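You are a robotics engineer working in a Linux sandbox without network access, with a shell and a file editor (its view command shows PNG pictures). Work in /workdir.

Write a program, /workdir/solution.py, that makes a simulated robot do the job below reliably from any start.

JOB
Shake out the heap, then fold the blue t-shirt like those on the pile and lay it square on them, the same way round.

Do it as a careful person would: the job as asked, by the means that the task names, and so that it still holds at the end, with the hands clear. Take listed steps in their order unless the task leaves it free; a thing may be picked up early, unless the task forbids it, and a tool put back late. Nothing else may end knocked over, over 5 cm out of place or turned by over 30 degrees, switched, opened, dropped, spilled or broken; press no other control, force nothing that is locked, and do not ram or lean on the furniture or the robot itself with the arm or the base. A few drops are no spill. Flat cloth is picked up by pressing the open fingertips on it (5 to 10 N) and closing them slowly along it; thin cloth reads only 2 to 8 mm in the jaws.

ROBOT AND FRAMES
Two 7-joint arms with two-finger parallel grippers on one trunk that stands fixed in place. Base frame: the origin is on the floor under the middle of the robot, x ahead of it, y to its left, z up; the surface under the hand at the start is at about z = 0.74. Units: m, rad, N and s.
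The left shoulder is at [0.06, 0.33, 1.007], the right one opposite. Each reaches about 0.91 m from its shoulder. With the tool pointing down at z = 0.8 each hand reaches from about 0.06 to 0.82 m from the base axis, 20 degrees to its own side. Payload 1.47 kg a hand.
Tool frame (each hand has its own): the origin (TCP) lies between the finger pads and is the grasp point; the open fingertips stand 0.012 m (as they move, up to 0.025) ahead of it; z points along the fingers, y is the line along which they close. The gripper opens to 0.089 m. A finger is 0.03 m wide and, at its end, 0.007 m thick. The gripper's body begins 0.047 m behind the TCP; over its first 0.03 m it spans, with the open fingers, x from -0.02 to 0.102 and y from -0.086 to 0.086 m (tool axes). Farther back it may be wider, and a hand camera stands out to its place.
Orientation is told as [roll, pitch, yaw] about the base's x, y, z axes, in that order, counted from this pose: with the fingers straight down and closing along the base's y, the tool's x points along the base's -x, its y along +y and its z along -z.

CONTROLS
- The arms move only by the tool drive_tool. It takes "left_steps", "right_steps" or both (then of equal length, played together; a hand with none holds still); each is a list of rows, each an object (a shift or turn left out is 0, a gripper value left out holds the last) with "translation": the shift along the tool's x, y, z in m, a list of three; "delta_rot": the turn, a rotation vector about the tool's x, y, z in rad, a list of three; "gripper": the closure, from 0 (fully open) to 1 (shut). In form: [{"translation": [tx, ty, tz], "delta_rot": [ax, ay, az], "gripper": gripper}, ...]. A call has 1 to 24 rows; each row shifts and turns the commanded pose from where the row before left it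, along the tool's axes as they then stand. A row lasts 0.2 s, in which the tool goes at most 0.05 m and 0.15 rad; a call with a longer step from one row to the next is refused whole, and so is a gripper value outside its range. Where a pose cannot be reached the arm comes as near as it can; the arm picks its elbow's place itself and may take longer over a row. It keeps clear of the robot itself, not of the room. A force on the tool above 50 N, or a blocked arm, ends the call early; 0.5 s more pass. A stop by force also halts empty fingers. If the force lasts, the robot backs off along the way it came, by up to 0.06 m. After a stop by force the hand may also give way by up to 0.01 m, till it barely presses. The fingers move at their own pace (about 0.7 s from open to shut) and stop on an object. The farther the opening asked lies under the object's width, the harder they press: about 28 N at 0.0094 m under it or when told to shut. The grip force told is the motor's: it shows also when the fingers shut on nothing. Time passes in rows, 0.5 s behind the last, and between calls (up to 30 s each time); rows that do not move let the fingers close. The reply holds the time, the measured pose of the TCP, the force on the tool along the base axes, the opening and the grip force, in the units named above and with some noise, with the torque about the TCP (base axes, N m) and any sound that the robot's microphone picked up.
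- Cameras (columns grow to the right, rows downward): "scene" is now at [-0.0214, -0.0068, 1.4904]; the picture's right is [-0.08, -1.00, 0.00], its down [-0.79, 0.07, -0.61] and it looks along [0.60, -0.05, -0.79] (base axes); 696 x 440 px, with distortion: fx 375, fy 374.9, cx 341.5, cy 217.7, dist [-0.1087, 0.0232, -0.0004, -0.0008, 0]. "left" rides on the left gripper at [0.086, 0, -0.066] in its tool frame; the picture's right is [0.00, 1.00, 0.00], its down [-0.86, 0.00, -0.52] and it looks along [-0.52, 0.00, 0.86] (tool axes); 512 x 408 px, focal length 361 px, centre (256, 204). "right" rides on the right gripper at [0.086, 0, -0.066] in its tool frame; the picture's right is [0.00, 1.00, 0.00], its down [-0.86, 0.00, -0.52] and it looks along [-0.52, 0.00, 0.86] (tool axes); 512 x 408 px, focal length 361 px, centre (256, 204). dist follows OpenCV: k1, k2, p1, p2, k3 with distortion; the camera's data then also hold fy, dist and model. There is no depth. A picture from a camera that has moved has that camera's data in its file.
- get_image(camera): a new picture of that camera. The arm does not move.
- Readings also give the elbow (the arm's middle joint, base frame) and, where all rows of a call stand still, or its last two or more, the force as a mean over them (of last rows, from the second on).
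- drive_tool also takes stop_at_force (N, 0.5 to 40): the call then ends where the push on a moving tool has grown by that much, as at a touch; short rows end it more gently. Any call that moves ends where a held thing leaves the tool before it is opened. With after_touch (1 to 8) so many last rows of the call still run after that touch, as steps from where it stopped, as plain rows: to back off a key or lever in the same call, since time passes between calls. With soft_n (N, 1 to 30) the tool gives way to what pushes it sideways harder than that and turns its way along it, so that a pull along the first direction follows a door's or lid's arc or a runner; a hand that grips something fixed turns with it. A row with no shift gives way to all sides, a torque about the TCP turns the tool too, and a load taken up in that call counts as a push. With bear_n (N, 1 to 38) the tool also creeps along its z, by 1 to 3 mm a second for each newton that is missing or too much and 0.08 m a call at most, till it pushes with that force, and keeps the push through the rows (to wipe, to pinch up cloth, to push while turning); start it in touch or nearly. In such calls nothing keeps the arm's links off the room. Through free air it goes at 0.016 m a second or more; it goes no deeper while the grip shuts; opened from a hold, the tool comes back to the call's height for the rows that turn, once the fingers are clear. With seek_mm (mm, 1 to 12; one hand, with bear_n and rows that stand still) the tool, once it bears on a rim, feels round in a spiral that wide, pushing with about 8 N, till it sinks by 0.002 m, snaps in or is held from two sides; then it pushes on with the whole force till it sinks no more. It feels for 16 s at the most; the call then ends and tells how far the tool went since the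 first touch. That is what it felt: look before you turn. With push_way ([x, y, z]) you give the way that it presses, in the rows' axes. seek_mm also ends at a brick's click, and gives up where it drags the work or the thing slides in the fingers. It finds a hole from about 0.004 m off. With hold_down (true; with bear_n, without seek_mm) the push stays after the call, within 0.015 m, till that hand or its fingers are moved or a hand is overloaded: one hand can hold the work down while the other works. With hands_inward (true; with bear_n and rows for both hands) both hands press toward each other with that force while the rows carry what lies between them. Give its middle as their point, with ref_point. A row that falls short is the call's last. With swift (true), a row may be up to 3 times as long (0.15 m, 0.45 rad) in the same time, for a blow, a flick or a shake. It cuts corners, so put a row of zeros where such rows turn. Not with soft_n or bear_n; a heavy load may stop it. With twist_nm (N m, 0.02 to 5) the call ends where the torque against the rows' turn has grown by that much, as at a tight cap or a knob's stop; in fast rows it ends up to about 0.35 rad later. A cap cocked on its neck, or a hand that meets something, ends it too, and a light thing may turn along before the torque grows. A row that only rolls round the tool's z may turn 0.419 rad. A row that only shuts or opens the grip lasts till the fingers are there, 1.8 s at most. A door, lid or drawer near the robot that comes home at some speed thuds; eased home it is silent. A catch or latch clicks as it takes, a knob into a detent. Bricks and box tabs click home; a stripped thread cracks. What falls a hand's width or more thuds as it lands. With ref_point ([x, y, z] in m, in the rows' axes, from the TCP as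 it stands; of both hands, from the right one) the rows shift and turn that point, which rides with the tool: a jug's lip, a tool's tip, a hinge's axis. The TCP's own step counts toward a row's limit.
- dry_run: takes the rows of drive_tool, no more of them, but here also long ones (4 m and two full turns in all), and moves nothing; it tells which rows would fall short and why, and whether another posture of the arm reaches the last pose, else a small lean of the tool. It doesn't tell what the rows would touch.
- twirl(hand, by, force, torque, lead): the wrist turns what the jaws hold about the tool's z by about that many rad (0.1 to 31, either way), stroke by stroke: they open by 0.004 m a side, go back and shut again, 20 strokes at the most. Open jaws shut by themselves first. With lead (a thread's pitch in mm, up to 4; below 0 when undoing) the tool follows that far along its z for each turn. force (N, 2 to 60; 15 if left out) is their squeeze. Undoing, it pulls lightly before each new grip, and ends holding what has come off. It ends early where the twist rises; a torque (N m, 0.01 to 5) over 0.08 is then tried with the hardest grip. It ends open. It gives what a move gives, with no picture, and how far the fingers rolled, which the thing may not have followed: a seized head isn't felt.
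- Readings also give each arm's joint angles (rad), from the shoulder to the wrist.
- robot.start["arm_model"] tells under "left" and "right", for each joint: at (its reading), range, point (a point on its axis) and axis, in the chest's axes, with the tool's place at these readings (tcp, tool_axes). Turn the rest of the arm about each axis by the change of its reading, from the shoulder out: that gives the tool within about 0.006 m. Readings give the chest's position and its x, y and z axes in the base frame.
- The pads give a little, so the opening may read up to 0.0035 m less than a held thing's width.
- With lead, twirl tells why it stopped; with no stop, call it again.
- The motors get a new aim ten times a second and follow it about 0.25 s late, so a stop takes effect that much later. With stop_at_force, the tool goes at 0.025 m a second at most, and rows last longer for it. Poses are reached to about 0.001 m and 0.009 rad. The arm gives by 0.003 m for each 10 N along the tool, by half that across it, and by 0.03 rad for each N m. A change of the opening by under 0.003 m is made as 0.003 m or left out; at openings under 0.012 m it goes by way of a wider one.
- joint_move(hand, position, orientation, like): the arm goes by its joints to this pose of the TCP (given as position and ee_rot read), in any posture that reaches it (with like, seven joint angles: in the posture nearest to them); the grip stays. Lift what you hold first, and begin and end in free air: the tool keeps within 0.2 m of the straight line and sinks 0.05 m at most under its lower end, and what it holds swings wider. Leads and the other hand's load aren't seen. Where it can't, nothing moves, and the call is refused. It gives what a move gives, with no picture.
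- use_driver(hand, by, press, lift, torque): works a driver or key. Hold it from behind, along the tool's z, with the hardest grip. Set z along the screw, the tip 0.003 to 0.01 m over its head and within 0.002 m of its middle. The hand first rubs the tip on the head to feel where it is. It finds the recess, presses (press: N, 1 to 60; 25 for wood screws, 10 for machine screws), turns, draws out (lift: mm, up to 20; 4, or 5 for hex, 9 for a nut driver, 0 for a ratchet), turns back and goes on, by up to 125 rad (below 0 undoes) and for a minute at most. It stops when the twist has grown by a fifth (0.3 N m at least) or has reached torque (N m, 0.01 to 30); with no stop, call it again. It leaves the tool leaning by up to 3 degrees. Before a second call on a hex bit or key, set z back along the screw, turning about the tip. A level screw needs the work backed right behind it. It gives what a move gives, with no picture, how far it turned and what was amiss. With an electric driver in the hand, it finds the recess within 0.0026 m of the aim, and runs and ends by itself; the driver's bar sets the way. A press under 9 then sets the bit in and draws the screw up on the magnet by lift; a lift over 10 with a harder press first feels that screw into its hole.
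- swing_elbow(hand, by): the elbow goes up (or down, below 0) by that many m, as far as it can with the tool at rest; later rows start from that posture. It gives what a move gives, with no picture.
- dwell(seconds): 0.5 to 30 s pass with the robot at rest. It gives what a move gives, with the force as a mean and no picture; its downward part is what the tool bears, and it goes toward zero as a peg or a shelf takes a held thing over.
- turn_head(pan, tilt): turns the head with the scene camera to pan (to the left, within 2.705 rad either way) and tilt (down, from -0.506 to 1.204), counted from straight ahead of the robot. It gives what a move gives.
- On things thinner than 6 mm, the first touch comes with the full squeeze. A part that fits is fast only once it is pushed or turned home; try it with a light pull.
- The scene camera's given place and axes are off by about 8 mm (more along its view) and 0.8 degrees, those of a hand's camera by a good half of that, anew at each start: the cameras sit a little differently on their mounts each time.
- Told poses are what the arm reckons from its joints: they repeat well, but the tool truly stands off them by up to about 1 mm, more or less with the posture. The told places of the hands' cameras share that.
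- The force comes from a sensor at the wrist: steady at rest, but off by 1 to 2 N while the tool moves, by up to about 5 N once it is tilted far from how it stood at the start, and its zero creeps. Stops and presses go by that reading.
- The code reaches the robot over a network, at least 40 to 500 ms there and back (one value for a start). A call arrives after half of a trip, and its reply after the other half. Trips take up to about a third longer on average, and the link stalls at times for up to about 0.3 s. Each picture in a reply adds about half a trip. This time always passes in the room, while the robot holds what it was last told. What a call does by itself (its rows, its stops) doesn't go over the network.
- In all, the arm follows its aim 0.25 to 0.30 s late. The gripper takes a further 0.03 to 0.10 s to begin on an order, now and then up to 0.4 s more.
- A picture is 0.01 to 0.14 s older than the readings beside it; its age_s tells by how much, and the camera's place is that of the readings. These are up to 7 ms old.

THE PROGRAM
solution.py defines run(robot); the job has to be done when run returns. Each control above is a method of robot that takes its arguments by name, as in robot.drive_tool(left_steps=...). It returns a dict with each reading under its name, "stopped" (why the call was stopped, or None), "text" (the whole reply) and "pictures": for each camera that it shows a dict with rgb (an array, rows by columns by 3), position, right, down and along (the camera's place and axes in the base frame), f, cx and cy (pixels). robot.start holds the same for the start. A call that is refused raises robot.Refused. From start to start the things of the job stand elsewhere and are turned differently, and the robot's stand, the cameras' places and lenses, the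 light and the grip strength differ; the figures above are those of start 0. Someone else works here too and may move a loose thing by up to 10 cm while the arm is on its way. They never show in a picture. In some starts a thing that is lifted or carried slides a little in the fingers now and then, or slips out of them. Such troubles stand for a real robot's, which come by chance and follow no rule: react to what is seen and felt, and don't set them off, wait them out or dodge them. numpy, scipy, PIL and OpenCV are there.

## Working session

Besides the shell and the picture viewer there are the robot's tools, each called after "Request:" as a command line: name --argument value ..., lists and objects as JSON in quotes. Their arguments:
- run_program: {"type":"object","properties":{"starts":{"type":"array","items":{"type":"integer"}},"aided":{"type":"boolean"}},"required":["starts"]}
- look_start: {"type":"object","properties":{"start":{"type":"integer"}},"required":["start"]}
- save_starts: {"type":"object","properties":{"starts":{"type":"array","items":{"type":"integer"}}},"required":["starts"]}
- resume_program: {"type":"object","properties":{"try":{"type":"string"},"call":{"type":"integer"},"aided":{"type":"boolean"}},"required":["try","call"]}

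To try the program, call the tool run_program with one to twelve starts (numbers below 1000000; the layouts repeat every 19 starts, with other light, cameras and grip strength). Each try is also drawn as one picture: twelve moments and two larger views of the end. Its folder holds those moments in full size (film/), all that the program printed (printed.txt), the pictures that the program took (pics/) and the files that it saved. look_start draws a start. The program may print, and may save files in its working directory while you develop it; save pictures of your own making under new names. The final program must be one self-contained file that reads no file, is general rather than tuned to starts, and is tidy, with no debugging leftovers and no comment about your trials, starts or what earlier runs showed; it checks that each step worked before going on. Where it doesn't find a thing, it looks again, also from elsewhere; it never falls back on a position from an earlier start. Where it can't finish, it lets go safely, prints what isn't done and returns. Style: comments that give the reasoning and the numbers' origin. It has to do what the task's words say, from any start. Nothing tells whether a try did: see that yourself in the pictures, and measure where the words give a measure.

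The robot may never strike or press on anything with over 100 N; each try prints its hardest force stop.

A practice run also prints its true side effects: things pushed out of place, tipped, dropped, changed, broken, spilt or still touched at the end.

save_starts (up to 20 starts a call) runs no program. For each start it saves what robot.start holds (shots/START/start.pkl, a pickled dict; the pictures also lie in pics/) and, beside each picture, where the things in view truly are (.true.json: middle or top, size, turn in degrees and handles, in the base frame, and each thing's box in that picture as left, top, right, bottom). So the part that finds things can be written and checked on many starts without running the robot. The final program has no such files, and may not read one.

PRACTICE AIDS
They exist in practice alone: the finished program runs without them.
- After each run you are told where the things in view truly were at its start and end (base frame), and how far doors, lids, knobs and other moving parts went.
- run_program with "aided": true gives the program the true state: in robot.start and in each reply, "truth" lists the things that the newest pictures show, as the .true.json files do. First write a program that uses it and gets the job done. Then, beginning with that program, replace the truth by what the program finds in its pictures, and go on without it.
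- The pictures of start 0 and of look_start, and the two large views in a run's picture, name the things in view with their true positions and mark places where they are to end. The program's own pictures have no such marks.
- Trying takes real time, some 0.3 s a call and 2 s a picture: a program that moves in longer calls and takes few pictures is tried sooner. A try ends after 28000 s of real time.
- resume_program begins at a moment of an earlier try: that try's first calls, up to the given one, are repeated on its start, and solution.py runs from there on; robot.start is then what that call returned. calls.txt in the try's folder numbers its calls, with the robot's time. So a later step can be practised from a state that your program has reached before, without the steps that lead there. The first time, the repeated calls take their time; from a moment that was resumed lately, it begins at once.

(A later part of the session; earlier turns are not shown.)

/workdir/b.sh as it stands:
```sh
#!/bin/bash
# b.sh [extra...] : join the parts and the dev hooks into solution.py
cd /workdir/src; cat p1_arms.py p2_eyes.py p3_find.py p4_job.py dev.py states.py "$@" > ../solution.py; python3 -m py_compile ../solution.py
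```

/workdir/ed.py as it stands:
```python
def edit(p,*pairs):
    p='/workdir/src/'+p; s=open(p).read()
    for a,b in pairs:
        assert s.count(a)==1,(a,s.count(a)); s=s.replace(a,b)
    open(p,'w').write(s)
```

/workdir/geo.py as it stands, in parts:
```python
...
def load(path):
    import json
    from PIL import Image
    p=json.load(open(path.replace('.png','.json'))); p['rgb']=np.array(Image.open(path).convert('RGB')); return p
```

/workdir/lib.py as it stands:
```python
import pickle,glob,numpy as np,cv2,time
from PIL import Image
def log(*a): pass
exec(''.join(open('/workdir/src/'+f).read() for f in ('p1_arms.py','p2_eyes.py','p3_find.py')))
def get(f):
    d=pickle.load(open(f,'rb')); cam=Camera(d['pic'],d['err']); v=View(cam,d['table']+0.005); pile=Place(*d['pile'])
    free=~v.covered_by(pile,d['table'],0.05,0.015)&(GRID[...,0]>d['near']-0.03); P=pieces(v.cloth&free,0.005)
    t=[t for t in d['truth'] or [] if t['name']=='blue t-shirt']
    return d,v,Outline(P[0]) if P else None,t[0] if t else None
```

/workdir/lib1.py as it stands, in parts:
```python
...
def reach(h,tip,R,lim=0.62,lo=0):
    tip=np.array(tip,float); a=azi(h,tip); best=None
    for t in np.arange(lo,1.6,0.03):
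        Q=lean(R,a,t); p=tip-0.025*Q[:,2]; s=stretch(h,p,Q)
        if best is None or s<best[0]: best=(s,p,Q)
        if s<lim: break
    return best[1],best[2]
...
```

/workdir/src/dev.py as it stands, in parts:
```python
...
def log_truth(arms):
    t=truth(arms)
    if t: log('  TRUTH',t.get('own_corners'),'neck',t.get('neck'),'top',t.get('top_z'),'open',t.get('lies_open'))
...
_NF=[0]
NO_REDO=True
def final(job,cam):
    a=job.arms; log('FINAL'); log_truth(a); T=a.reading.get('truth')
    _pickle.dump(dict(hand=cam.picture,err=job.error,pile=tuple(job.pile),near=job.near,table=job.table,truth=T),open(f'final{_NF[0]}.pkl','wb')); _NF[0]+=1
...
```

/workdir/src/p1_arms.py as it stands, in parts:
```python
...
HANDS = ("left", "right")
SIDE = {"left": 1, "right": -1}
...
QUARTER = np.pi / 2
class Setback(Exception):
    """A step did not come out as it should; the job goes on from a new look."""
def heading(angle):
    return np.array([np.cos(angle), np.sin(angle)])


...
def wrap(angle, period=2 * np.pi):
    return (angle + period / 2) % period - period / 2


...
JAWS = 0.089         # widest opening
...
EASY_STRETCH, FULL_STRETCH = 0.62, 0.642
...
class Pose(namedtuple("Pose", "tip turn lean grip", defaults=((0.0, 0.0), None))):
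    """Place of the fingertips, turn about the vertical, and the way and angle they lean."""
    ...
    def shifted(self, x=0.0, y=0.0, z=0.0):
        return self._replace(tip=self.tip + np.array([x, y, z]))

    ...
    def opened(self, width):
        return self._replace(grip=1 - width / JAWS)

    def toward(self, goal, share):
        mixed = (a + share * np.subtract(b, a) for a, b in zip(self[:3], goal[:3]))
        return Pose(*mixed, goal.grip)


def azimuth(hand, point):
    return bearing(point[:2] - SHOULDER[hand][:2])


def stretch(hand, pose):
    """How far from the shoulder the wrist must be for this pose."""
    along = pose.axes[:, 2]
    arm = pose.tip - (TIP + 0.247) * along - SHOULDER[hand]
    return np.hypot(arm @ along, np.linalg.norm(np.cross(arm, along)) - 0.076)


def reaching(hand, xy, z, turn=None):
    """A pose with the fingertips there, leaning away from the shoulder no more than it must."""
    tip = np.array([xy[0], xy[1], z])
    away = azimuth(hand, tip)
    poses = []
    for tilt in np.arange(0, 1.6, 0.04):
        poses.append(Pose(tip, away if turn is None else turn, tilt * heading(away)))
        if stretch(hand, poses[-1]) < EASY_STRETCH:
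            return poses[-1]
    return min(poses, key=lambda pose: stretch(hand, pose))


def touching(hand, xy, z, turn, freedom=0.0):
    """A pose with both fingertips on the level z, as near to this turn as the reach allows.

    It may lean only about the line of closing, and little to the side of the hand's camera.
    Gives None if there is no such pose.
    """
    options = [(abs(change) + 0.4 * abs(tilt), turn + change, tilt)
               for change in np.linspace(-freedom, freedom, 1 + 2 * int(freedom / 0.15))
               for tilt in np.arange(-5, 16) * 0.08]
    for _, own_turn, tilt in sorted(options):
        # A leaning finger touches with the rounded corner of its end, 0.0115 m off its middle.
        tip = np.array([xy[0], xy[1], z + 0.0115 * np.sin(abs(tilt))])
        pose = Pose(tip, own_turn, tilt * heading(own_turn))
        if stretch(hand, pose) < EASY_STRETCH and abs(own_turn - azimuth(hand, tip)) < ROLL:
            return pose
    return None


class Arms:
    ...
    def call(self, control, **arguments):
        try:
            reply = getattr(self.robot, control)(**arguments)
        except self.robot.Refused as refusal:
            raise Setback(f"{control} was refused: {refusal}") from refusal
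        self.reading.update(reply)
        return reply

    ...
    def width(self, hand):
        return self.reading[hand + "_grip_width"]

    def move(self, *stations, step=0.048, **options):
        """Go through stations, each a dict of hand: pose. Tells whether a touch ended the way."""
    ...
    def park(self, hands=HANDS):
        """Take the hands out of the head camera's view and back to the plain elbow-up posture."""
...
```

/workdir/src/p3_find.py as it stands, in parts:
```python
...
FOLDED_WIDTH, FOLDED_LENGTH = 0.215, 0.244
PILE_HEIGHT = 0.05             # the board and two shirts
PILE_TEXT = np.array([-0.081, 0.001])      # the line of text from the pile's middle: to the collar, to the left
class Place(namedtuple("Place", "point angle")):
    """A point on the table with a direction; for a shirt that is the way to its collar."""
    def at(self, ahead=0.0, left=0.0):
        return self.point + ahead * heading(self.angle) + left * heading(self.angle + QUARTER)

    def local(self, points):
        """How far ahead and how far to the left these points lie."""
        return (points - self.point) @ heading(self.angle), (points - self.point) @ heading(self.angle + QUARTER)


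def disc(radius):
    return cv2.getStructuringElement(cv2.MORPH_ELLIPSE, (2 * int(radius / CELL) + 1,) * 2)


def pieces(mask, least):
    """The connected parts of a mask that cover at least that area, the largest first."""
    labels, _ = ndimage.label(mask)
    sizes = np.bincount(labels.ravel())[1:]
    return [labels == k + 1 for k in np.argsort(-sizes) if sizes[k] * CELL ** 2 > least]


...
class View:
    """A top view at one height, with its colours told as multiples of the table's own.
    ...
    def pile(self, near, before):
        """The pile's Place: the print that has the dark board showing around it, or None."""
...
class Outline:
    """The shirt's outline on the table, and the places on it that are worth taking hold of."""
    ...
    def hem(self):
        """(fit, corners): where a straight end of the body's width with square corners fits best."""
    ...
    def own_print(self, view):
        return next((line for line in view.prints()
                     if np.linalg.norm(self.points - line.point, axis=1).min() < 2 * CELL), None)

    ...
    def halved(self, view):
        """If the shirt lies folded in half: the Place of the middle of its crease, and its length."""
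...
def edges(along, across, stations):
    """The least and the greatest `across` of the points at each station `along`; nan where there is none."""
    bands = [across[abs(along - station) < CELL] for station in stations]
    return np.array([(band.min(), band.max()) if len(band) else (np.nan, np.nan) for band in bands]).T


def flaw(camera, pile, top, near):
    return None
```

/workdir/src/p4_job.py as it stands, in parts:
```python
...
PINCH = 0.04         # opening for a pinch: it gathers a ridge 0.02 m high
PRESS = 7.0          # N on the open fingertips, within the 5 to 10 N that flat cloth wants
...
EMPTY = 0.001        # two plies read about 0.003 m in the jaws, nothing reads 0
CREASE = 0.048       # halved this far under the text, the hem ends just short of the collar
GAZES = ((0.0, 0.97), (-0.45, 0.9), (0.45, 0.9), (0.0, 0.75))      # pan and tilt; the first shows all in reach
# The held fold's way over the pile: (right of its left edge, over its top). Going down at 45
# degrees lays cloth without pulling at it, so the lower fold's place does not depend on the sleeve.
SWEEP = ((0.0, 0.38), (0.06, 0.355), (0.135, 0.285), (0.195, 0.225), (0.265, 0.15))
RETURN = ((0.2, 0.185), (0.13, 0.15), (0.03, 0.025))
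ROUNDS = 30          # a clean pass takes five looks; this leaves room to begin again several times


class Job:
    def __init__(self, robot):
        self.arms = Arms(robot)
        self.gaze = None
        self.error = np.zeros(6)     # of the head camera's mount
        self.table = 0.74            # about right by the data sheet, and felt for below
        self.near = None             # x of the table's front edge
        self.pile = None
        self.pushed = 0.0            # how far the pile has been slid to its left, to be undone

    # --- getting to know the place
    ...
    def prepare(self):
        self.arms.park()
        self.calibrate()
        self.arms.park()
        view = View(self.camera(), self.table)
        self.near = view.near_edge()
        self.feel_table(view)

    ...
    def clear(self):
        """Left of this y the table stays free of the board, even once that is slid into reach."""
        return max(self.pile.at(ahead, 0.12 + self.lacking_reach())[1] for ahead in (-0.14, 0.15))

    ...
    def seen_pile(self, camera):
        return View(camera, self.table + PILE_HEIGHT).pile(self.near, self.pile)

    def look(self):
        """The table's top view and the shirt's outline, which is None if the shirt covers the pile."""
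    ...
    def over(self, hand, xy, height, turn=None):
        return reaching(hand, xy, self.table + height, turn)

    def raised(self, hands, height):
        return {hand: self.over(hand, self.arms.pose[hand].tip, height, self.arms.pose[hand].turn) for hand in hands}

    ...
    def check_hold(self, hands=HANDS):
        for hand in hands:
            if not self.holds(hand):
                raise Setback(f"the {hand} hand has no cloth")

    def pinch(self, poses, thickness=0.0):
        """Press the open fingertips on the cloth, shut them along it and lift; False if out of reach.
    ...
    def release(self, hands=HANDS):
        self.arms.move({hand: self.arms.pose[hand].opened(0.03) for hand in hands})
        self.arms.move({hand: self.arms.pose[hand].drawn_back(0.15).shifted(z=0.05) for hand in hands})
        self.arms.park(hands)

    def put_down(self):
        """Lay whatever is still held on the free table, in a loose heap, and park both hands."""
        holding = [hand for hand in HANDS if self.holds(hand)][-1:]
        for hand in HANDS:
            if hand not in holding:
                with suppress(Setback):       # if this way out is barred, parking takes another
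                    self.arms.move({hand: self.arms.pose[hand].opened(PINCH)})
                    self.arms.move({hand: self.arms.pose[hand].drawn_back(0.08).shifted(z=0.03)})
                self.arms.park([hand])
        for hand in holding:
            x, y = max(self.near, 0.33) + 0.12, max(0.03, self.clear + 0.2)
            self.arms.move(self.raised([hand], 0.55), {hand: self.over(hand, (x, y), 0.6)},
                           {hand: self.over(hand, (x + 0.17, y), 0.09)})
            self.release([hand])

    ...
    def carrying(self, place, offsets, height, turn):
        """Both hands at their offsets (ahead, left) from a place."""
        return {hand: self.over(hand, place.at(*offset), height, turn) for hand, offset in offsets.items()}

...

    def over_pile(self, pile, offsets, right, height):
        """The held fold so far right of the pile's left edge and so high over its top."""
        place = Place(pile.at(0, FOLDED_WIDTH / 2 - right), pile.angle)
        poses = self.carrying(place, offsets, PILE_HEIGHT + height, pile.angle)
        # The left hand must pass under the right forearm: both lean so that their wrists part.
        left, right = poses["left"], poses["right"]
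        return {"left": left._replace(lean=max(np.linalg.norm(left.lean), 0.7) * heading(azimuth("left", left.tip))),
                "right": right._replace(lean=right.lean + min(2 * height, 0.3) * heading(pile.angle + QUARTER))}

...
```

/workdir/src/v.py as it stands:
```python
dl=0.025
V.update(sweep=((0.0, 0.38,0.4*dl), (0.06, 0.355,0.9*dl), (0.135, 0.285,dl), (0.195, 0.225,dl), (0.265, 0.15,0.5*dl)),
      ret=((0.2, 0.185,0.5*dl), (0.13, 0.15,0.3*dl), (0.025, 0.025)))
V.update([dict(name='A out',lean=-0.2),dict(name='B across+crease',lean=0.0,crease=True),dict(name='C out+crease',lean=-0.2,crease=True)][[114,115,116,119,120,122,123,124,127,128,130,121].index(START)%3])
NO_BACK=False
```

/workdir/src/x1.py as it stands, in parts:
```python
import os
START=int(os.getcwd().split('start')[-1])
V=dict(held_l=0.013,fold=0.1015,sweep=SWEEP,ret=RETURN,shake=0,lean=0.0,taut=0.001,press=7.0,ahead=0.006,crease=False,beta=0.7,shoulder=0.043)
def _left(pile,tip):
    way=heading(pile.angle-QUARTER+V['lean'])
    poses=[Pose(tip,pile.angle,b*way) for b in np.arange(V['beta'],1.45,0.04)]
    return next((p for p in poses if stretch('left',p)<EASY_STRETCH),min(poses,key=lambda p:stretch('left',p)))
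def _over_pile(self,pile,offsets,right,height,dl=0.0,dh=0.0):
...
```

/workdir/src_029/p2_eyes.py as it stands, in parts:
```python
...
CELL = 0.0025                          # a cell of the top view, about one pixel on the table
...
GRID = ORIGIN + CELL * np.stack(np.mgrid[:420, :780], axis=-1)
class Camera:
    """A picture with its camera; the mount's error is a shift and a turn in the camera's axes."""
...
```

```bash
cd /workdir; python3 - <<'E'
from ed import edit
s=open('src/p3_find.py').read()
s=s[:s.index('def flaw(')]+'''def flaw(camera, pile, top):
    """What is amiss with the shirt on the pile, seen from straight above; None if it is neat."""
    ahead, left = pile.local(GRID)
    # The folded edges bulge some 0.015 m over the pile's top. Left of the pile there is table.
    view = View(camera, top + 0.015, (left > 0.14) & (left < 0.22) & (ahead > 0) & (ahead < 0.15))
    parts = pieces(view.cloth & (abs(ahead) < 0.2) & (abs(left) < 0.2), 0.03)
    line = parts and Outline(parts[0]).own_print(view)
    if not line:
        return "its print does not show on top"
    text_ahead, text_left = pile.local(line.point)
    right_edge, left_edge = edges(ahead[parts[0]], left[parts[0]], np.arange(-0.11, 0.1, 0.005))
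    near_edge, far_edge = edges(left[parts[0]], ahead[parts[0]], np.arange(-0.09, 0.091, 0.005))
    beyond = [left_edge - FOLDED_WIDTH / 2, -right_edge - FOLDED_WIDTH / 2, -near_edge - FOLDED_LENGTH / 2, far_edge - FOLDED_LENGTH / 2]
    most = np.array([np.nanmax(edge) for edge in beyond])
    usual = np.array([np.nanmedian(edge) for edge in beyond])
    # A pleat shows as a thin dark line below the collar; the bright print is capped off first.
    plain = np.median(view.colour[parts[0], 2])
    shade = cv2.morphologyEx(np.minimum(view.colour[..., 2] / plain, 1), cv2.MORPH_BLACKHAT, disc(0.008))
    pleats = ((shade > 0.12) & (ahead < 0.035) & ndimage.binary_erosion(parts[0], iterations=2)).sum() * CELL ** 2
    log('  flaw: text', np.round([text_ahead, text_left], 3), round(np.degrees(wrap(line.angle - pile.angle)), 1), 'LRNF most', np.round(most * 1000), 'out', np.round((most - usual) * 1000), 'size', np.round((most[::2] + most[1::2]) * 1000), 'pleats', round(pleats * 1e6))  #dev
    return None
'''
open('src/p3_find.py','w').write(s)
E
cat > fl.py <<'E'
import sys
exec(open('/workdir/lib.py').read())
def log(*a): print(*a,end=' ')
name=sys.argv[2] if len(sys.argv)>2 else 'final0.pkl'
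for dd in sorted(glob.glob(f'/workdir/runs/{sys.argv[1]}_start*'),key=lambda d:int(d.split('start')[-1])):
    try: d=pickle.load(open(dd+'/'+name,'rb'))
    except Exception: continue
    print(dd.split('start')[-1],end=' '); print(flaw(Camera(d['hand']),Place(*d['pile']),d['table']+PILE_HEIGHT))
E
python3 fl.py 033; echo; python3 fl.py 033 final1.pkl; echo; python3 fl.py 034
```

```text
100   flaw: text [-0.063 -0.006] 4.2 LRNF most [-3. -4. -0. 11.] out [ 2.  3.  3. 14.] size [-7. 11.] pleats 0 None
101   flaw: text [-0.065 -0.011] 2.0 LRNF most [ 2. -8.  6.  3.] out [ 4.  4. 15.  9.] size [-6.  9.] pleats 581 None
102   flaw: text [-0.077 -0.012] -0.2 LRNF most [ 3.  8. 17.  2.] out [ 2. 12.  9. 12.] size [11. 19.] pleats 0 None
103   flaw: text [-0.063  0.003] -0.5 LRNF most [  6. -15.   0.   6.] out [ 2.  2.  4. 11.] size [-10.   6.] pleats 81 None
104   flaw: text [-0.067  0.002] -1.2 LRNF most [  2. -14.   7.   4.] out [ 2.  3. 13. 10.] size [-12.  10.] pleats 619 None
105   flaw: text [-0.061  0.   ] -0.0 LRNF most [ 10. -19.  -7.  13.] out [ 1.  2.  5. 11.] size [-9.  6.] pleats 450 None
106   flaw: text [-0.067  0.002] -2.3 LRNF most [ 5. -1. 11.  8.] out [ 2.  6.  5. 13.] size [ 3. 19.] pleats 0 None
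107   flaw: text [-0.062 -0.006] -0.4 LRNF most [ 4. -6.  1.  6.] out [ 2.  7.  2. 10.] size [-2.  7.] pleats 0 None
108 its print does not show on top
109 its print does not show on top
110   flaw: text [-0.077 -0.008] 0.1 LRNF most [ 2.  3. 14. -2.] out [2. 8. 4. 9.] size [ 5. 12.] pleats 0 None
111   flaw: text [-0.062  0.003] -1.6 LRNF most [ 9. -5. -4. 15.] out [ 2.  9.  5. 14.] size [ 4. 11.] pleats 656 None

100   flaw: text [-0.063 -0.008] 1.6 LRNF most [-1. -4. -1. 11.] out [ 2.  3.  6. 14.] size [-5. 11.] pleats 0 None
101   flaw: text [-0.063 -0.011] 1.2 LRNF most [ 3. -8.  6.  3.] out [ 2.  3. 11.  9.] size [-5.  9.] pleats 256 None
102   flaw: text [-0.077 -0.01 ] -0.4 LRNF most [ 6.  6. 16.  0.] out [ 2.  8.  7. 10.] size [12. 16.] pleats 0 None
103   flaw: text [-0.065 -0.   ] -0.8 LRNF most [  8. -15.   1.   4.] out [ 3.  1.  2. 10.] size [-7.  5.] pleats 44 None
104   flaw: text [-0.067 -0.002] -2.0 LRNF most [  5. -12.   5.   1.] out [ 3.  4. 10.  9.] size [-7.  6.] pleats 281 None
105   flaw: text [-0.061 -0.001] -1.2 LRNF most [ 10. -17.  -7.  11.] out [ 2.  2.  4. 11.] size [-7.  4.] pleats 275 None
106   flaw: text [-0.068  0.001] -2.1 LRNF most [ 9. -0. 11.  5.] out [ 2.  5.  7. 11.] size [ 9. 16.] pleats 19 None
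107   flaw: text [-0.061 -0.007] -0.2 LRNF most [ 6. -7.  2.  6.] out [ 3.  4.  3. 11.] size [-1.  8.] pleats 19 None
108 its print does not show on top
109   flaw: text [-0.066  0.011] -5.5 LRNF most [ 8. -5. -0.  2.] out [ 2.  5.  3. 10.] size [3. 2.] pleats 206 None
110   flaw: text [-0.077 -0.009] 0.1 LRNF most [ 6.  1. 14. -2.] out [ 2.  4.  6. 12.] size [ 7. 12.] pleats 0 None
111   flaw: text [-0.062  0.004] -2.6 LRNF most [11. -7. -5. 13.] out [ 4.  6.  3. 11.] size [4. 8.] pleats 263 None

114   flaw: text [-0.055 -0.003] 1.0 LRNF most [ 8. 19.  4. 23.] out [ 8. 14.  6. 14.] size [27. 27.] pleats 0 None
115   flaw: text [-0.066  0.001] -5.4 LRNF most [ 5. -6. 14.  8.] out [ 4.  2. 13. 14.] size [-1. 21.] pleats 0 None
116   flaw: text [-0.074 -0.007] -1.8 LRNF most [-5.  3. 13. -0.] out [ 2.  3.  7. 12.] size [-2. 13.] pleats 0 None
119   flaw: text [-0.066 -0.008] 0.7 LRNF most [-7.  6. 15.  6.] out [ 3.  4.  8. 11.] size [-0. 21.] pleats 0 None
120   flaw: text [-0.069 -0.013] -2.4 LRNF most [  1. -11.   5.   4.] out [ 5.  2.  8. 12.] size [-10.   9.] pleats 0 None
121   flaw: text [-0.066 -0.018] 3.0 LRNF most [1. 3. 2. 9.] out [11.  4.  7. 10.] size [ 4. 11.] pleats 0 None
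122   flaw: text [-0.057 -0.013] -1.9 LRNF most [-3.  1.  7. 11.] out [1. 1. 8. 8.] size [-3. 18.] pleats 6 None
123   flaw: text [-0.064  0.001] -1.2 LRNF most [  2. -11.   2.  11.] out [ 2.  4.  3. 12.] size [-8. 13.] pleats 0 None
124   flaw: text [-0.065 -0.014] 1.0 LRNF most [-8. -8. 17.  2.] out [ 3.  2.  9. 11.] size [-16.  19.] pleats 0 None
127   flaw: text [-0.065 -0.013] 1.0 LRNF most [-3. -6. 29. 12.] out [ 2.  5. 18. 13.] size [-9. 41.] pleats 0 None
128   flaw: text [-0.063 -0.002] 0.5 LRNF most [ 6. -9.  5.  6.] out [ 3.  3.  6. 10.] size [-3. 11.] pleats 0 None
130   flaw: text [-0.064 -0.016] 2.6 LRNF most [ 3. -3.  9. 16.] out [ 3.  4.  8. 15.] size [-0. 25.] pleats 0 None
```

```bash
cd /workdir; cp -r src src_034; python3 - <<'E'
from ed import edit
s=open('src/p3_find.py').read()
s=s[:s.index('def flaw(')]+'''def flaw(camera, pile, top):
    """What is amiss with the shirt on the pile, seen from straight above; None if it is neat."""
    ahead, left = pile.local(GRID)
    # The shirt's edges lie 0.005 m over the pile's top at the collar and 0.025 m at the crease.
    view = View(camera, top + 0.015 - 0.08 * np.clip(ahead, -0.15, 0.15),
                (left > 0.14) & (left < 0.22) & (ahead > 0) & (ahead < 0.15))
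    parts = pieces(view.cloth & (abs(ahead) < 0.2) & (abs(left) < 0.2), 0.03)
    line = parts and Outline(parts[0]).own_print(view)
    if not line:
        return "the shirt's print does not show on top"
    shirt = parts[0]
    right_edge, left_edge = edges(ahead[shirt], left[shirt], np.arange(-0.11, 0.1, 0.005))
    near_edge, far_edge = edges(left[shirt], ahead[shirt], np.arange(-0.09, 0.091, 0.005))
    beyond = [left_edge - FOLDED_WIDTH / 2, -right_edge - FOLDED_WIDTH / 2,
              -near_edge - FOLDED_LENGTH / 2, far_edge - FOLDED_LENGTH / 2]
    most = np.array([np.nanmax(edge) for edge in beyond])
    usual = np.array([np.nanmedian(edge) for edge in beyond])
    # A pleat shows as a thin dark line below the collar; the bright print is capped off first.
    light = np.minimum(view.colour[..., 2] / np.median(view.colour[shirt, 2]), 1)
    lines = cv2.morphologyEx(light, cv2.MORPH_BLACKHAT, disc(0.008)) > 0.12
    pleats = (lines & (ahead < 0.035) & ndimage.binary_erosion(shirt, iterations=2)).sum() * CELL ** 2
    off_ahead, off_left = np.array(pile.local(line.point)) - PILE_TEXT
    log('  flaw: text', np.round([off_ahead, off_left], 3), round(np.degrees(wrap(line.angle - pile.angle)), 1), 'LRNF most', np.round(most * 1000), 'out', np.round((most - usual) * 1000), 'size', np.round((most[::2] + most[1::2]) * 1000), 'pleats', round(pleats * 1e6))  #dev
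    # The job allows 0.025 m at the edges and in size and 0.015 m of sticking out; a little is
    # kept in hand for the camera. The collar's points stand 0.01 m out on the pile's shirts too.
    faults = {"is pleated": pleats > 0.04 * CELL,      # a line 0.04 m long
              "lies askew": abs(wrap(line.angle - pile.angle)) > 0.11 or abs(off_left) > 0.02 or abs(off_ahead) > 0.035,
              "is off the pile's edges": abs(most).max() > 0.021,
              "is not of the pile's size": abs(most[::2] + most[1::2]).max() > 0.023,
              "has cloth sticking out": (most - usual > (0.013, 0.013, 0.013, 0.018)).any()}
    return next((f"the shirt on the pile {fault}" for fault, found in faults.items() if found), None)
'''
open('src/p3_find.py','w').write(s)

edit('p1_arms.py',
('''def reaching(hand, xy, z, turn=None):
    """A pose with the fingertips there, leaning away from the shoulder no more than it must."""
    tip = np.array([xy[0], xy[1], z])
    away = azimuth(hand, tip)
    poses = []
    for tilt in np.arange(0, 1.6, 0.04):
        poses.append(Pose(tip, away if turn is None else turn, tilt * heading(away)))
''','''def reaching(hand, xy, z, turn=None, way=None, least=0.0):
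    """A pose with the fingertips there, leaning no more than it must, by default away from the shoulder."""
    tip = np.array([xy[0], xy[1], z])
    away = azimuth(hand, tip)
    poses = []
    for tilt in np.arange(least, 1.5, 0.04):
        poses.append(Pose(tip, away if turn is None else turn, tilt * heading(away if way is None else way)))
'''),
('''def touching(hand, xy, z, turn, freedom=0.0):
    """A pose with both fingertips on the level z, as near to this turn as the reach allows.
''','''def touching(hand, xy, z, turn, freedom=0.0, lean=0.0):
    """A pose with both fingertips on the level z, as near to this turn and lean as the reach allows.
'''),
("0.4 * abs(tilt), turn","0.4 * abs(tilt - lean), turn"))

edit('p4_job.py',
('''# The held fold's way over the pile: (right of its left edge, over its top). Going down at 45
# degrees lays cloth without pulling at it, so the lower fold's place does not depend on the sleeve.
SWEEP = ((0.0, 0.38), (0.06, 0.355), (0.135, 0.285), (0.195, 0.225), (0.265, 0.15))
RETURN = ((0.2, 0.185), (0.13, 0.15), (0.03, 0.025))
ROUNDS = 30          # a clean pass takes five looks; this leaves room to begin again several times
''','''# The held fold's way over the pile: right of its left edge, over its top, and the left hand's lag.
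# Going down at 45 degrees lays cloth without pulling at it, so the lower fold's place does not
# depend on the sleeve. The stiff crease hangs on in line with the leaning fingers; hence the lag.
SWEEP = ((0.0, 0.38, 0.01), (0.06, 0.355, 0.02), (0.135, 0.285, 0.022), (0.195, 0.225, 0.022), (0.265, 0.15, 0.011))
RETURN = ((0.2, 0.185, 0.011), (0.13, 0.15, 0.007), (0.026, 0.025, 0.002))
ROUNDS = 40          # a clean pass takes five looks; this leaves room to begin again several times
'''),
('''                    self.arms.move({hand: self.arms.pose[hand].opened(PINCH)})
''','''                    self.arms.move({hand: self.arms.pose[hand].opened(np.clip(self.arms.width(hand), PINCH, JAWS))})
'''),
('''        """Lay whatever is still held on the free table, in a loose heap, and park both hands."""''',
 '''        """Lay whatever is still held out long on the free table, and park both hands."""'''),
('''            x, y = max(self.near, 0.33) + 0.12, max(0.03, self.clear + 0.2)
            self.arms.move(self.raised([hand], 0.55), {hand: self.over(hand, (x, y), 0.6)},
                           {hand: self.over(hand, (x + 0.17, y), 0.09)})
''','''            x, y = max(self.near, 0.33) + 0.05, max(0.03, self.clear + 0.2)
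            self.arms.move(self.raised([hand], 0.5), {hand: self.over(hand, (x, y), 0.55)},
                           {hand: self.over(hand, (x + 0.36, y), 0.07)})
'''))
s=open('src/p4_job.py').read()
a=s.index('    def over_pile('); 
s=s[:a]+'''    def over_pile(self, pile, offsets, right, height, lag):
        """The held fold so far right of the pile's left edge and so high over its top."""
        place = Place(pile.at(0.006 if height > 0.1 else 0.003, FOLDED_WIDTH / 2 - right), pile.angle)
        z = self.table + PILE_HEIGHT + height
        # The left hand must pass under the right forearm: both lean so that their wrists part.
        left = reaching("left", place.at(*np.add(offsets["left"], (0, lag))), z, pile.angle,
                        pile.angle - QUARTER + slant(pile), least=0.7)
        right = reaching("right", place.at(*offsets["right"]), z, pile.angle)
        return {"left": left, "right": right._replace(lean=right.lean + min(2 * height, 0.3) * heading(pile.angle + QUARTER))}

    def lacking_reach(self):
        """How far to its left the pile must be for the left hand to reach over it."""
        offsets = {"left": (-0.11, 0), "right": (0.08, 0)}
        for shift in np.arange(0, 0.35, 0.01):
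            pile = Place(self.pile.at(0, shift), self.pile.angle)
            if stretch("left", self.over_pile(pile, offsets, *SWEEP[-1])["left"]) < FULL_STRETCH:
                break
        return shift

    def slide_pile(self, shift):
        """Push the board sideways (to its left above 0) with the right hand's open fingers."""
        pile, side = self.pile, np.sign(shift)
        turn = pile.angle - side * QUARTER      # the hand's camera faces away from the pile
        lean = -0.15 * heading(turn)            # so that only the fingertips touch, and only the board

        def fingers(gap, height):
            # The board is 0.23 m wide and a finger 0.03 m; open fingertips end 0.013 m short of shut ones.
            spot = pile.at(0.004, 0.003 - side * (0.115 + 0.013 + gap))
            return {"right": Pose(np.array([*spot, self.table + height - 0.013]), turn, lean).opened(JAWS)}

        before = self.seen_pile(self.camera())
        self.arms.move(fingers(0.03, 0.2), fingers(0.03, 0.09))
        self.arms.move(fingers(0.03, 0.005), stop_at_force=5)
        if self.arms.pose["right"].tip[2] > fingers(0.03, 0.009)["right"].tip[2]:      # the board's thickness
            raise Setback("something lies beside the board")
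        self.arms.move(fingers(-abs(shift), 0.005), step=0.015)
        self.arms.move(fingers(0.03 - abs(shift), 0.005), fingers(0.04 - abs(shift), 0.2))
        self.arms.park(["right"])
        # The top print shows how far the pile really went, whichever shirt it is on.
        after = self.seen_pile(self.camera())
        if before and after:
            self.pile = Place(pile.point + after.point - before.point, pile.angle + wrap(after.angle - before.angle))
        else:
            self.pile = Place(pile.at(0, shift), pile.angle)
        self.pushed += pile.local(self.pile.point)[1]
        log('  slid', round(shift, 3), 'seen', bool(before), bool(after), 'pushed', round(self.pushed, 3))  #dev

    def slide_back(self):
        """Undo the sliding; gives what is amiss, or None."""
        for _ in range(3):
            try:
                if abs(self.pushed) > 0.01:
                    self.slide_pile(-self.pushed)
            except Setback:
                log('SETBACK in slide back')  #dev
                self.put_down()
        return "the pile is not back in its place" if abs(self.pushed) > 0.03 else None

    def fold_onto_pile(self, view, shirt):
        """Lift the halved shirt by the line of its left fold and lay it on the pile in a zigzag.

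        The left side hangs down behind that line. The right side touches first and is laid out
        to the right; the hands then come back and lay the chest over it.
        """
        crease, length = shirt.halved(view)
        if not crease or not -2.0 < crease.angle < 0.3:      # the wrists turn no farther
            return False
        if (shift := self.lacking_reach()) > 0:
            log('PUSH', shift)  #dev
            self.slide_pile(shift + 0.015)
            return True
        # Held at the crease, and at the shoulder together with the hem. If the left hand will have
        # to lean toward the collar over the pile, it takes hold with that lean already.
        lean = {"left": 0.8 * (slant(self.pile) - SLANT), "right": 0.0}
        held = {"left": 0.013 + 0.03 * lean["left"], "right": length - 0.043}
        fold = FOLDED_WIDTH / 2 - 0.006      # the fold's loop adds that much
        if not self.pinch({hand: touching(hand, crease.at(ahead, fold), self.table + 0.003, crease.angle, lean=lean[hand])
                           for hand, ahead in held.items()}):
            return False
        offsets = {hand: np.array([ahead - length / 2 - 0.001 * SIDE[hand], 0]) for hand, ahead in held.items()}
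        middle = crease.at(length / 2)
        halfway = (middle + self.pile.at(0, FOLDED_WIDTH / 2)) / 2
        self.arms.move(*(self.carrying(Place(point, angle), offsets, height, angle) for point, angle, height in (
            (crease.at(length / 2, 0.7 * fold), crease.angle, 0.15), (middle, crease.angle, 0.33),
            (halfway, (crease.angle + self.pile.angle) / 2, 0.43))))
        self.check_hold()
        self.pile = self.seen_pile(self.camera()) or self.pile      # someone may have moved it meanwhile
        log('  pile', np.round(self.pile.point, 3), round(self.pile.angle, 3)); log_truth(self.arms)  #dev
        if self.lacking_reach() > 0.015:
            raise Setback("the pile has been moved out of reach")
        self.arms.move(*(self.over_pile(self.pile, offsets, *station) for station in SWEEP), step=0.04)
        self.arms.move(*(self.over_pile(self.pile, offsets, *station) for station in RETURN), step=0.035)
        self.check_hold()
        self.release()
        return True

    # --- finishing

    def pat_flat(self):
        """Press the three folded edges down with the open fingertips; cloth keeps such a crease."""
        spots = (((-0.03, 0.078), QUARTER), ((-0.095, 0.05), 0), ((-0.095, -0.045), 0), ((-0.03, -0.075), QUARTER))
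        for spot, turn in spots:
            pose = touching("right", self.pile.at(*spot), self.table + PILE_HEIGHT, self.pile.angle + turn, 0.6)
            if pose:
                self.arms.move({"right": pose.shifted(z=0.1).opened(0.045)}, {"right": pose.shifted(z=0.03)})
                self.arms.move({"right": pose.shifted(z=-0.002)}, stop_at_force=PRESS)
                self.arms.move({"right": pose.shifted(z=0.1)})

    def inspect(self):
        """Look straight down on the pile with the right hand's camera; gives what is amiss, or None."""
        # That camera looks 0.54 rad back from the fingers' way, and then stands 0.045 m ahead of them.
        tip = np.array([*self.pile.at(-0.045), self.table + 0.36])
        self.arms.move({"right": Pose(tip, self.pile.angle, 0.54 * heading(self.pile.angle)).opened(JAWS)})
        camera = Camera(self.arms.call("get_image", camera="right")["pictures"]["right"])
        final(self, camera)  #dev
        self.arms.park(["right"])
        return flaw(camera, self.pile, self.table + PILE_HEIGHT)

    def take_off(self):
        """Lift a badly laid shirt off the pile by its chest, to begin again."""
        spot = self.pile.at(-0.03)
        if not self.pinch({"right": touching("right", spot, self.table + PILE_HEIGHT, self.pile.angle, QUARTER)}, 0.04):
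            raise Setback("the shirt on the pile is out of reach")
        self.put_down()

    def work(self):
        """Look, take the most advanced step that the shirt's state allows, and so on; gives what is left undone."""
        steps = (self.fold_onto_pile, self.fold_in_half, self.spread_by_hem, self.open_by_corners, self.draw_out, self.fetch)
        taken = []      # since the shirt was last a heap; a step that has not helped thrice is passed over
        for rounds_left in range(ROUNDS, 0, -1):
            undone = "the shirt is not folded on the pile"
            try:
                view, shirt = self.look()
                if not shirt:
                    self.pat_flat()
                    undone = self.inspect()
                    log('VERDICT', undone)  #dev
                    undone = verdict(undone)  #dev
                    if not undone or rounds_left < 12:      # too few rounds are left to do it better
                        break
                    taken.clear()
                    self.take_off()
                    continue
                for step in steps:
                    taken.append(step)
                    if taken.count(step) <= 3 and step(view, shirt):
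                        break
                    taken.pop()
                else:
                    return "the shirt lies out of reach"
                log('STEP', step.__name__)  #dev
                if step in (self.draw_out, self.fetch):
                    taken.clear()
            except Setback as setback:
                log('SETBACK', setback)  #dev
                undone += f" ({setback})"
                with suppress(Setback):
                    self.put_down()
        return undone


def run(robot):
    job = Job(robot)
    try:
        job.prepare()
        undone = [job.work(), job.slide_back()]
    except Setback as setback:
        undone = [f"the job had to be broken off ({setback})"]
        with suppress(Setback):
            job.put_down()
    undone = "; ".join(filter(None, undone))
    print(f"Not done: {undone}." if undone else "Done: the shirt lies folded on the pile.")
'''
s=s.replace('''

class Job:''','''SLANT = -0.12


def slant(pile):
    """The way in which the left fingers lean over the pile, counted from its right toward its collar.

    Leaning toward the collar, they would curl the hanging crease into a pleat, so they lean a little
    away from it, unless that is over 0.8 rad off the arm's own way and costs too much reach.
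    """
    return max(SLANT, azimuth("left", pile.at(-0.11)) - (pile.angle - QUARTER) - 0.8)


class Job:''',1)
open('src/p4_job.py','w').write(s)
d=open('src/dev.py').read()
d=d.replace('NO_REDO=True\n','''import os
START=int(os.getcwd().split('start')[-1]) if 'start' in os.getcwd() else 0
FORCE=(); MAXTRY=1
def verdict(u):
    if _NF[0]>=MAXTRY: return None
    return 'forced' if START in FORCE and _NF[0]==1 else u
''')
open('src/dev.py','w').write(d)
E
python3 fl.py 033 final1.pkl | cut -c1-200| sed 's/flaw: text//; s/the shirt on the pile//'; python3 fl.py 034 | sed 's/flaw: text//; s/the shirt on the pile//'
cat > reach2.py <<'E'
from reach import *
exec(open('src/p4_job.py').read())
rng=np.random.default_rng(0)
def trial(p):
    j=Job.__new__(Job); j.table=0.74; j.pile=p; sh=j.lacking_reach()
    if sh>0: j.pile=Place(p.at(0,sh+0.015),p.angle)
    off={'left':(-0.112,0),'right':(0.083,0)}; pile=j.pile
    middle=np.array([0.56,max(j.clear,-0.17)+0.16]); hw=(middle+pile.at(0,0.1075))/2; a=(-QUARTER+pile.angle)/2
    st=[j.carrying(Place(hw,a),off,0.43,a)]+[j.over_pile(pile,off,*s) for s in SWEEP+RETURN]
    m={h:max(stretch(h,A[h].toward(B[h],t)) for A,B in zip(st,st[1:]) for t in np.linspace(0,1,9)) for h in HANDS}
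    return sh,slant(pile),m['left'],m['right'],max(np.linalg.norm(s['left'].lean) for s in st[:5]),np.linalg.norm(st[5]['left'].lean)
for s,p in enumerate(P):
    R=np.array([trial(Place(p.point+0.1*heading(a),p.angle)) for a in np.arange(0,6.28,0.785)])
    print(s,np.round(trial(p),3),'moved max',np.round(R.max(0),3))
E
python3 reach2.py
```

```text
100    [ 0.018 -0.009] 1.6 LRNF most [-0. -4. -3. 14.] out [ 3.  3.  5. 14.] size [-4. 11.] pleats 0 None
101    [ 0.018 -0.012] 1.2 LRNF most [ 4. -8.  3.  8.] out [ 3.  3. 11. 11.] size [-4. 12.] pleats 281  is pleated
102    [ 0.005 -0.011] -0.4 LRNF most [ 8.  5. 12.  3.] out [ 4.  8.  6. 10.] size [13. 15.] pleats 0 None
103    [ 0.016 -0.001] -0.7 LRNF most [  8. -13.  -2.   9.] out [ 3.  3.  2. 12.] size [-5.  7.] pleats 69 None
104    [ 0.014 -0.003] -2.0 LRNF most [  4. -11.   3.   6.] out [ 2.  6. 10. 10.] size [-6.  8.] pleats 281  is pleated
105    [ 0.02  -0.002] -1.2 LRNF most [ 13. -17. -10.  16.] out [ 4.  2.  4. 11.] size [-4.  6.] pleats 275  is pleated
106    [ 0.014 -0.   ] -2.1 LRNF most [ 9. -3.  8.  9.] out [ 1.  3.  7. 12.] size [ 6. 17.] pleats 12 None
107    [ 0.02  -0.008] -0.2 LRNF most [ 6. -9. -0.  9.] out [ 3.  2.  3. 11.] size [-3.  9.] pleats 0 None
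108 the shirt's print does not show on top
109    [0.016 0.01 ] -5.5 LRNF most [ 9. -5. -3.  7.] out [ 3.  5.  4. 11.] size [4. 4.] pleats 200  is pleated
110    [ 0.005 -0.01 ] 0.1 LRNF most [ 6. -1. 10.  1.] out [ 2.  2.  5. 11.] size [ 5. 11.] pleats 0 None
111    [0.02  0.003] -2.6 LRNF most [ 11. -10.  -7.  18.] out [ 3.  2.  4. 12.] size [ 1. 11.] pleats 263  is pleated
114    [ 0.026 -0.004] 1.0 LRNF most [10. 17.  1. 26.] out [10. 12.  5. 13.] size [26. 27.] pleats 0  is off the pile's edges
115    [ 0.015 -0.   ] -5.4 LRNF most [ 5. -5. 11. 12.] out [ 3.  4. 13. 16.] size [-0. 23.] pleats 0  is not of the pile's size
116    [ 0.007 -0.008] -1.7 LRNF most [-5.  1. 11.  2.] out [ 2.  0.  7. 10.] size [-4. 13.] pleats 0 None
119    [ 0.016 -0.009] 0.7 LRNF most [-4.  5. 12. 11.] out [ 5.  2.  8. 12.] size [ 0. 23.] pleats 0  is not of the pile's size
120    [ 0.013 -0.014] -2.5 LRNF most [  2. -10.   3.   6.] out [ 5.  3.  8. 11.] size [-8.  9.] pleats 0 None
121    [ 0.016 -0.019] 3.0 LRNF most [ 3.  2. -1. 14.] out [13.  3.  6. 12.] size [ 5. 13.] pleats 0 None
122    [ 0.024 -0.014] -1.8 LRNF most [-2.  1.  5. 16.] out [ 3.  2.  8. 10.] size [-0. 21.] pleats 6 None
123    [ 0.018 -0.   ] -1.2 LRNF most [ 4. -8. -1. 14.] out [ 3.  7.  3. 11.] size [-5. 13.] pleats 0 None
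124    [ 0.016 -0.015] 1.0 LRNF most [-9. -6. 14.  5.] out [ 2.  4.  9. 10.] size [-15.  19.] pleats 0 None
127    [ 0.016 -0.014] 1.0 LRNF most [-1. -7. 26. 17.] out [ 4.  5. 18. 15.] size [-8. 44.] pleats 0  is off the pile's edges
128    [ 0.018 -0.003] 0.4 LRNF most [  6. -10.   2.  11.] out [ 3.  2.  5. 11.] size [-3. 13.] pleats 0 None
130    [ 0.017 -0.017] 2.6 LRNF most [ 3. -4.  6. 19.] out [ 1.  4.  8. 15.] size [-0. 25.] pleats 6  is not of the pile's size
0 [0.    0.146 0.62  0.612 0.9   1.3  ] moved max [0.11  0.31  0.63  0.619 1.22  1.46 ]
1 [ 0.    -0.12   0.619  0.617  0.7    0.9  ] moved max [ 0.06  -0.046  0.629  0.618  0.9    1.46 ]
2 [ 0.03  -0.12   0.621  0.611  0.82   1.46 ] moved max [ 0.15  -0.104  0.627  0.631  0.9    1.46 ]
3 [ 0.    -0.081  0.618  0.616  0.7    0.9  ] moved max [0.05  0.059 0.631 0.619 0.98  1.46 ]
4 [ 0.    -0.12   0.617  0.611  0.7    0.82 ] moved max [ 0.04  -0.12   0.624  0.617  0.82   1.46 ]
5 [ 0.02  -0.12   0.621  0.615  0.78   1.46 ] moved max [ 0.13  -0.12   0.628  0.62   0.9    1.46 ]
6 [ 0.17  -0.12   0.628  0.612  0.82   1.46 ] moved max [ 0.29  -0.12   0.626  0.62   0.86   1.46 ]
7 [ 0.02  -0.12   0.625  0.617  0.78   1.46 ] moved max [ 0.13  -0.12   0.637  0.635  0.9    1.46 ]
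8 [ 0.    -0.12   0.617  0.614  0.7    1.1  ] moved max [ 0.07  -0.12   0.627  0.619  0.82   1.46 ]
9 [ 0.    -0.12   0.629  0.619  0.78   1.46 ] moved max [ 0.09  -0.12   0.621  0.615  0.74   1.46 ]
10 [ 0.    -0.12   0.617  0.615  0.7    1.06 ] moved max [ 0.07  -0.12   0.633  0.617  0.86   1.46 ]
11 [ 0.09  -0.12   0.621  0.617  0.7    1.3  ] moved max [ 0.18  -0.12   0.635  0.625  0.74   1.46 ]
12 [ 0.    -0.12   0.619  0.621  0.7    1.1  ] moved max [ 0.07  -0.12   0.624  0.649  0.74   1.46 ]
13 [ 0.    -0.12   0.629  0.619  0.86   1.46 ] moved max [ 0.11  -0.101  0.627  0.619  0.9    1.46 ]
14 [ 0.    -0.105  0.586  0.611  0.7    0.7  ] moved max [0.    0.059 0.619 0.619 0.7   0.82 ]
15 [ 0.04  -0.12   0.625  0.614  0.7    1.26 ] moved max [ 0.14  -0.12   0.627  0.629  0.7    1.34 ]
16 [ 0.    -0.12   0.618  0.603  0.7    0.74 ] moved max [ 0.02  -0.12   0.624  0.618  0.78   1.46 ]
17 [ 0.    -0.12   0.612  0.626  0.7    0.7  ] moved max [ 0.01  -0.12   0.629  0.643  0.78   1.46 ]
18 [ 0.    -0.12   0.619  0.619  0.78   1.34 ] moved max [ 0.1   -0.071  0.628  0.618  0.9    1.46 ]
```

```bash
cd /workdir; python3 - <<'E'
from ed import edit
edit('p4_job.py',("CREASE = 0.048 ","CREASE = 0.043 "),("(0.026, 0.025, 0.002)","(0.027, 0.025, 0.006)"),("pile.at(0.006 if height > 0.1 else 0.003,","pile.at(0.004,"))
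E
echo "FORCE=range(1000); MAXTRY=2" > src/v.py; ./b.sh v.py
```

```text
(no output)
```

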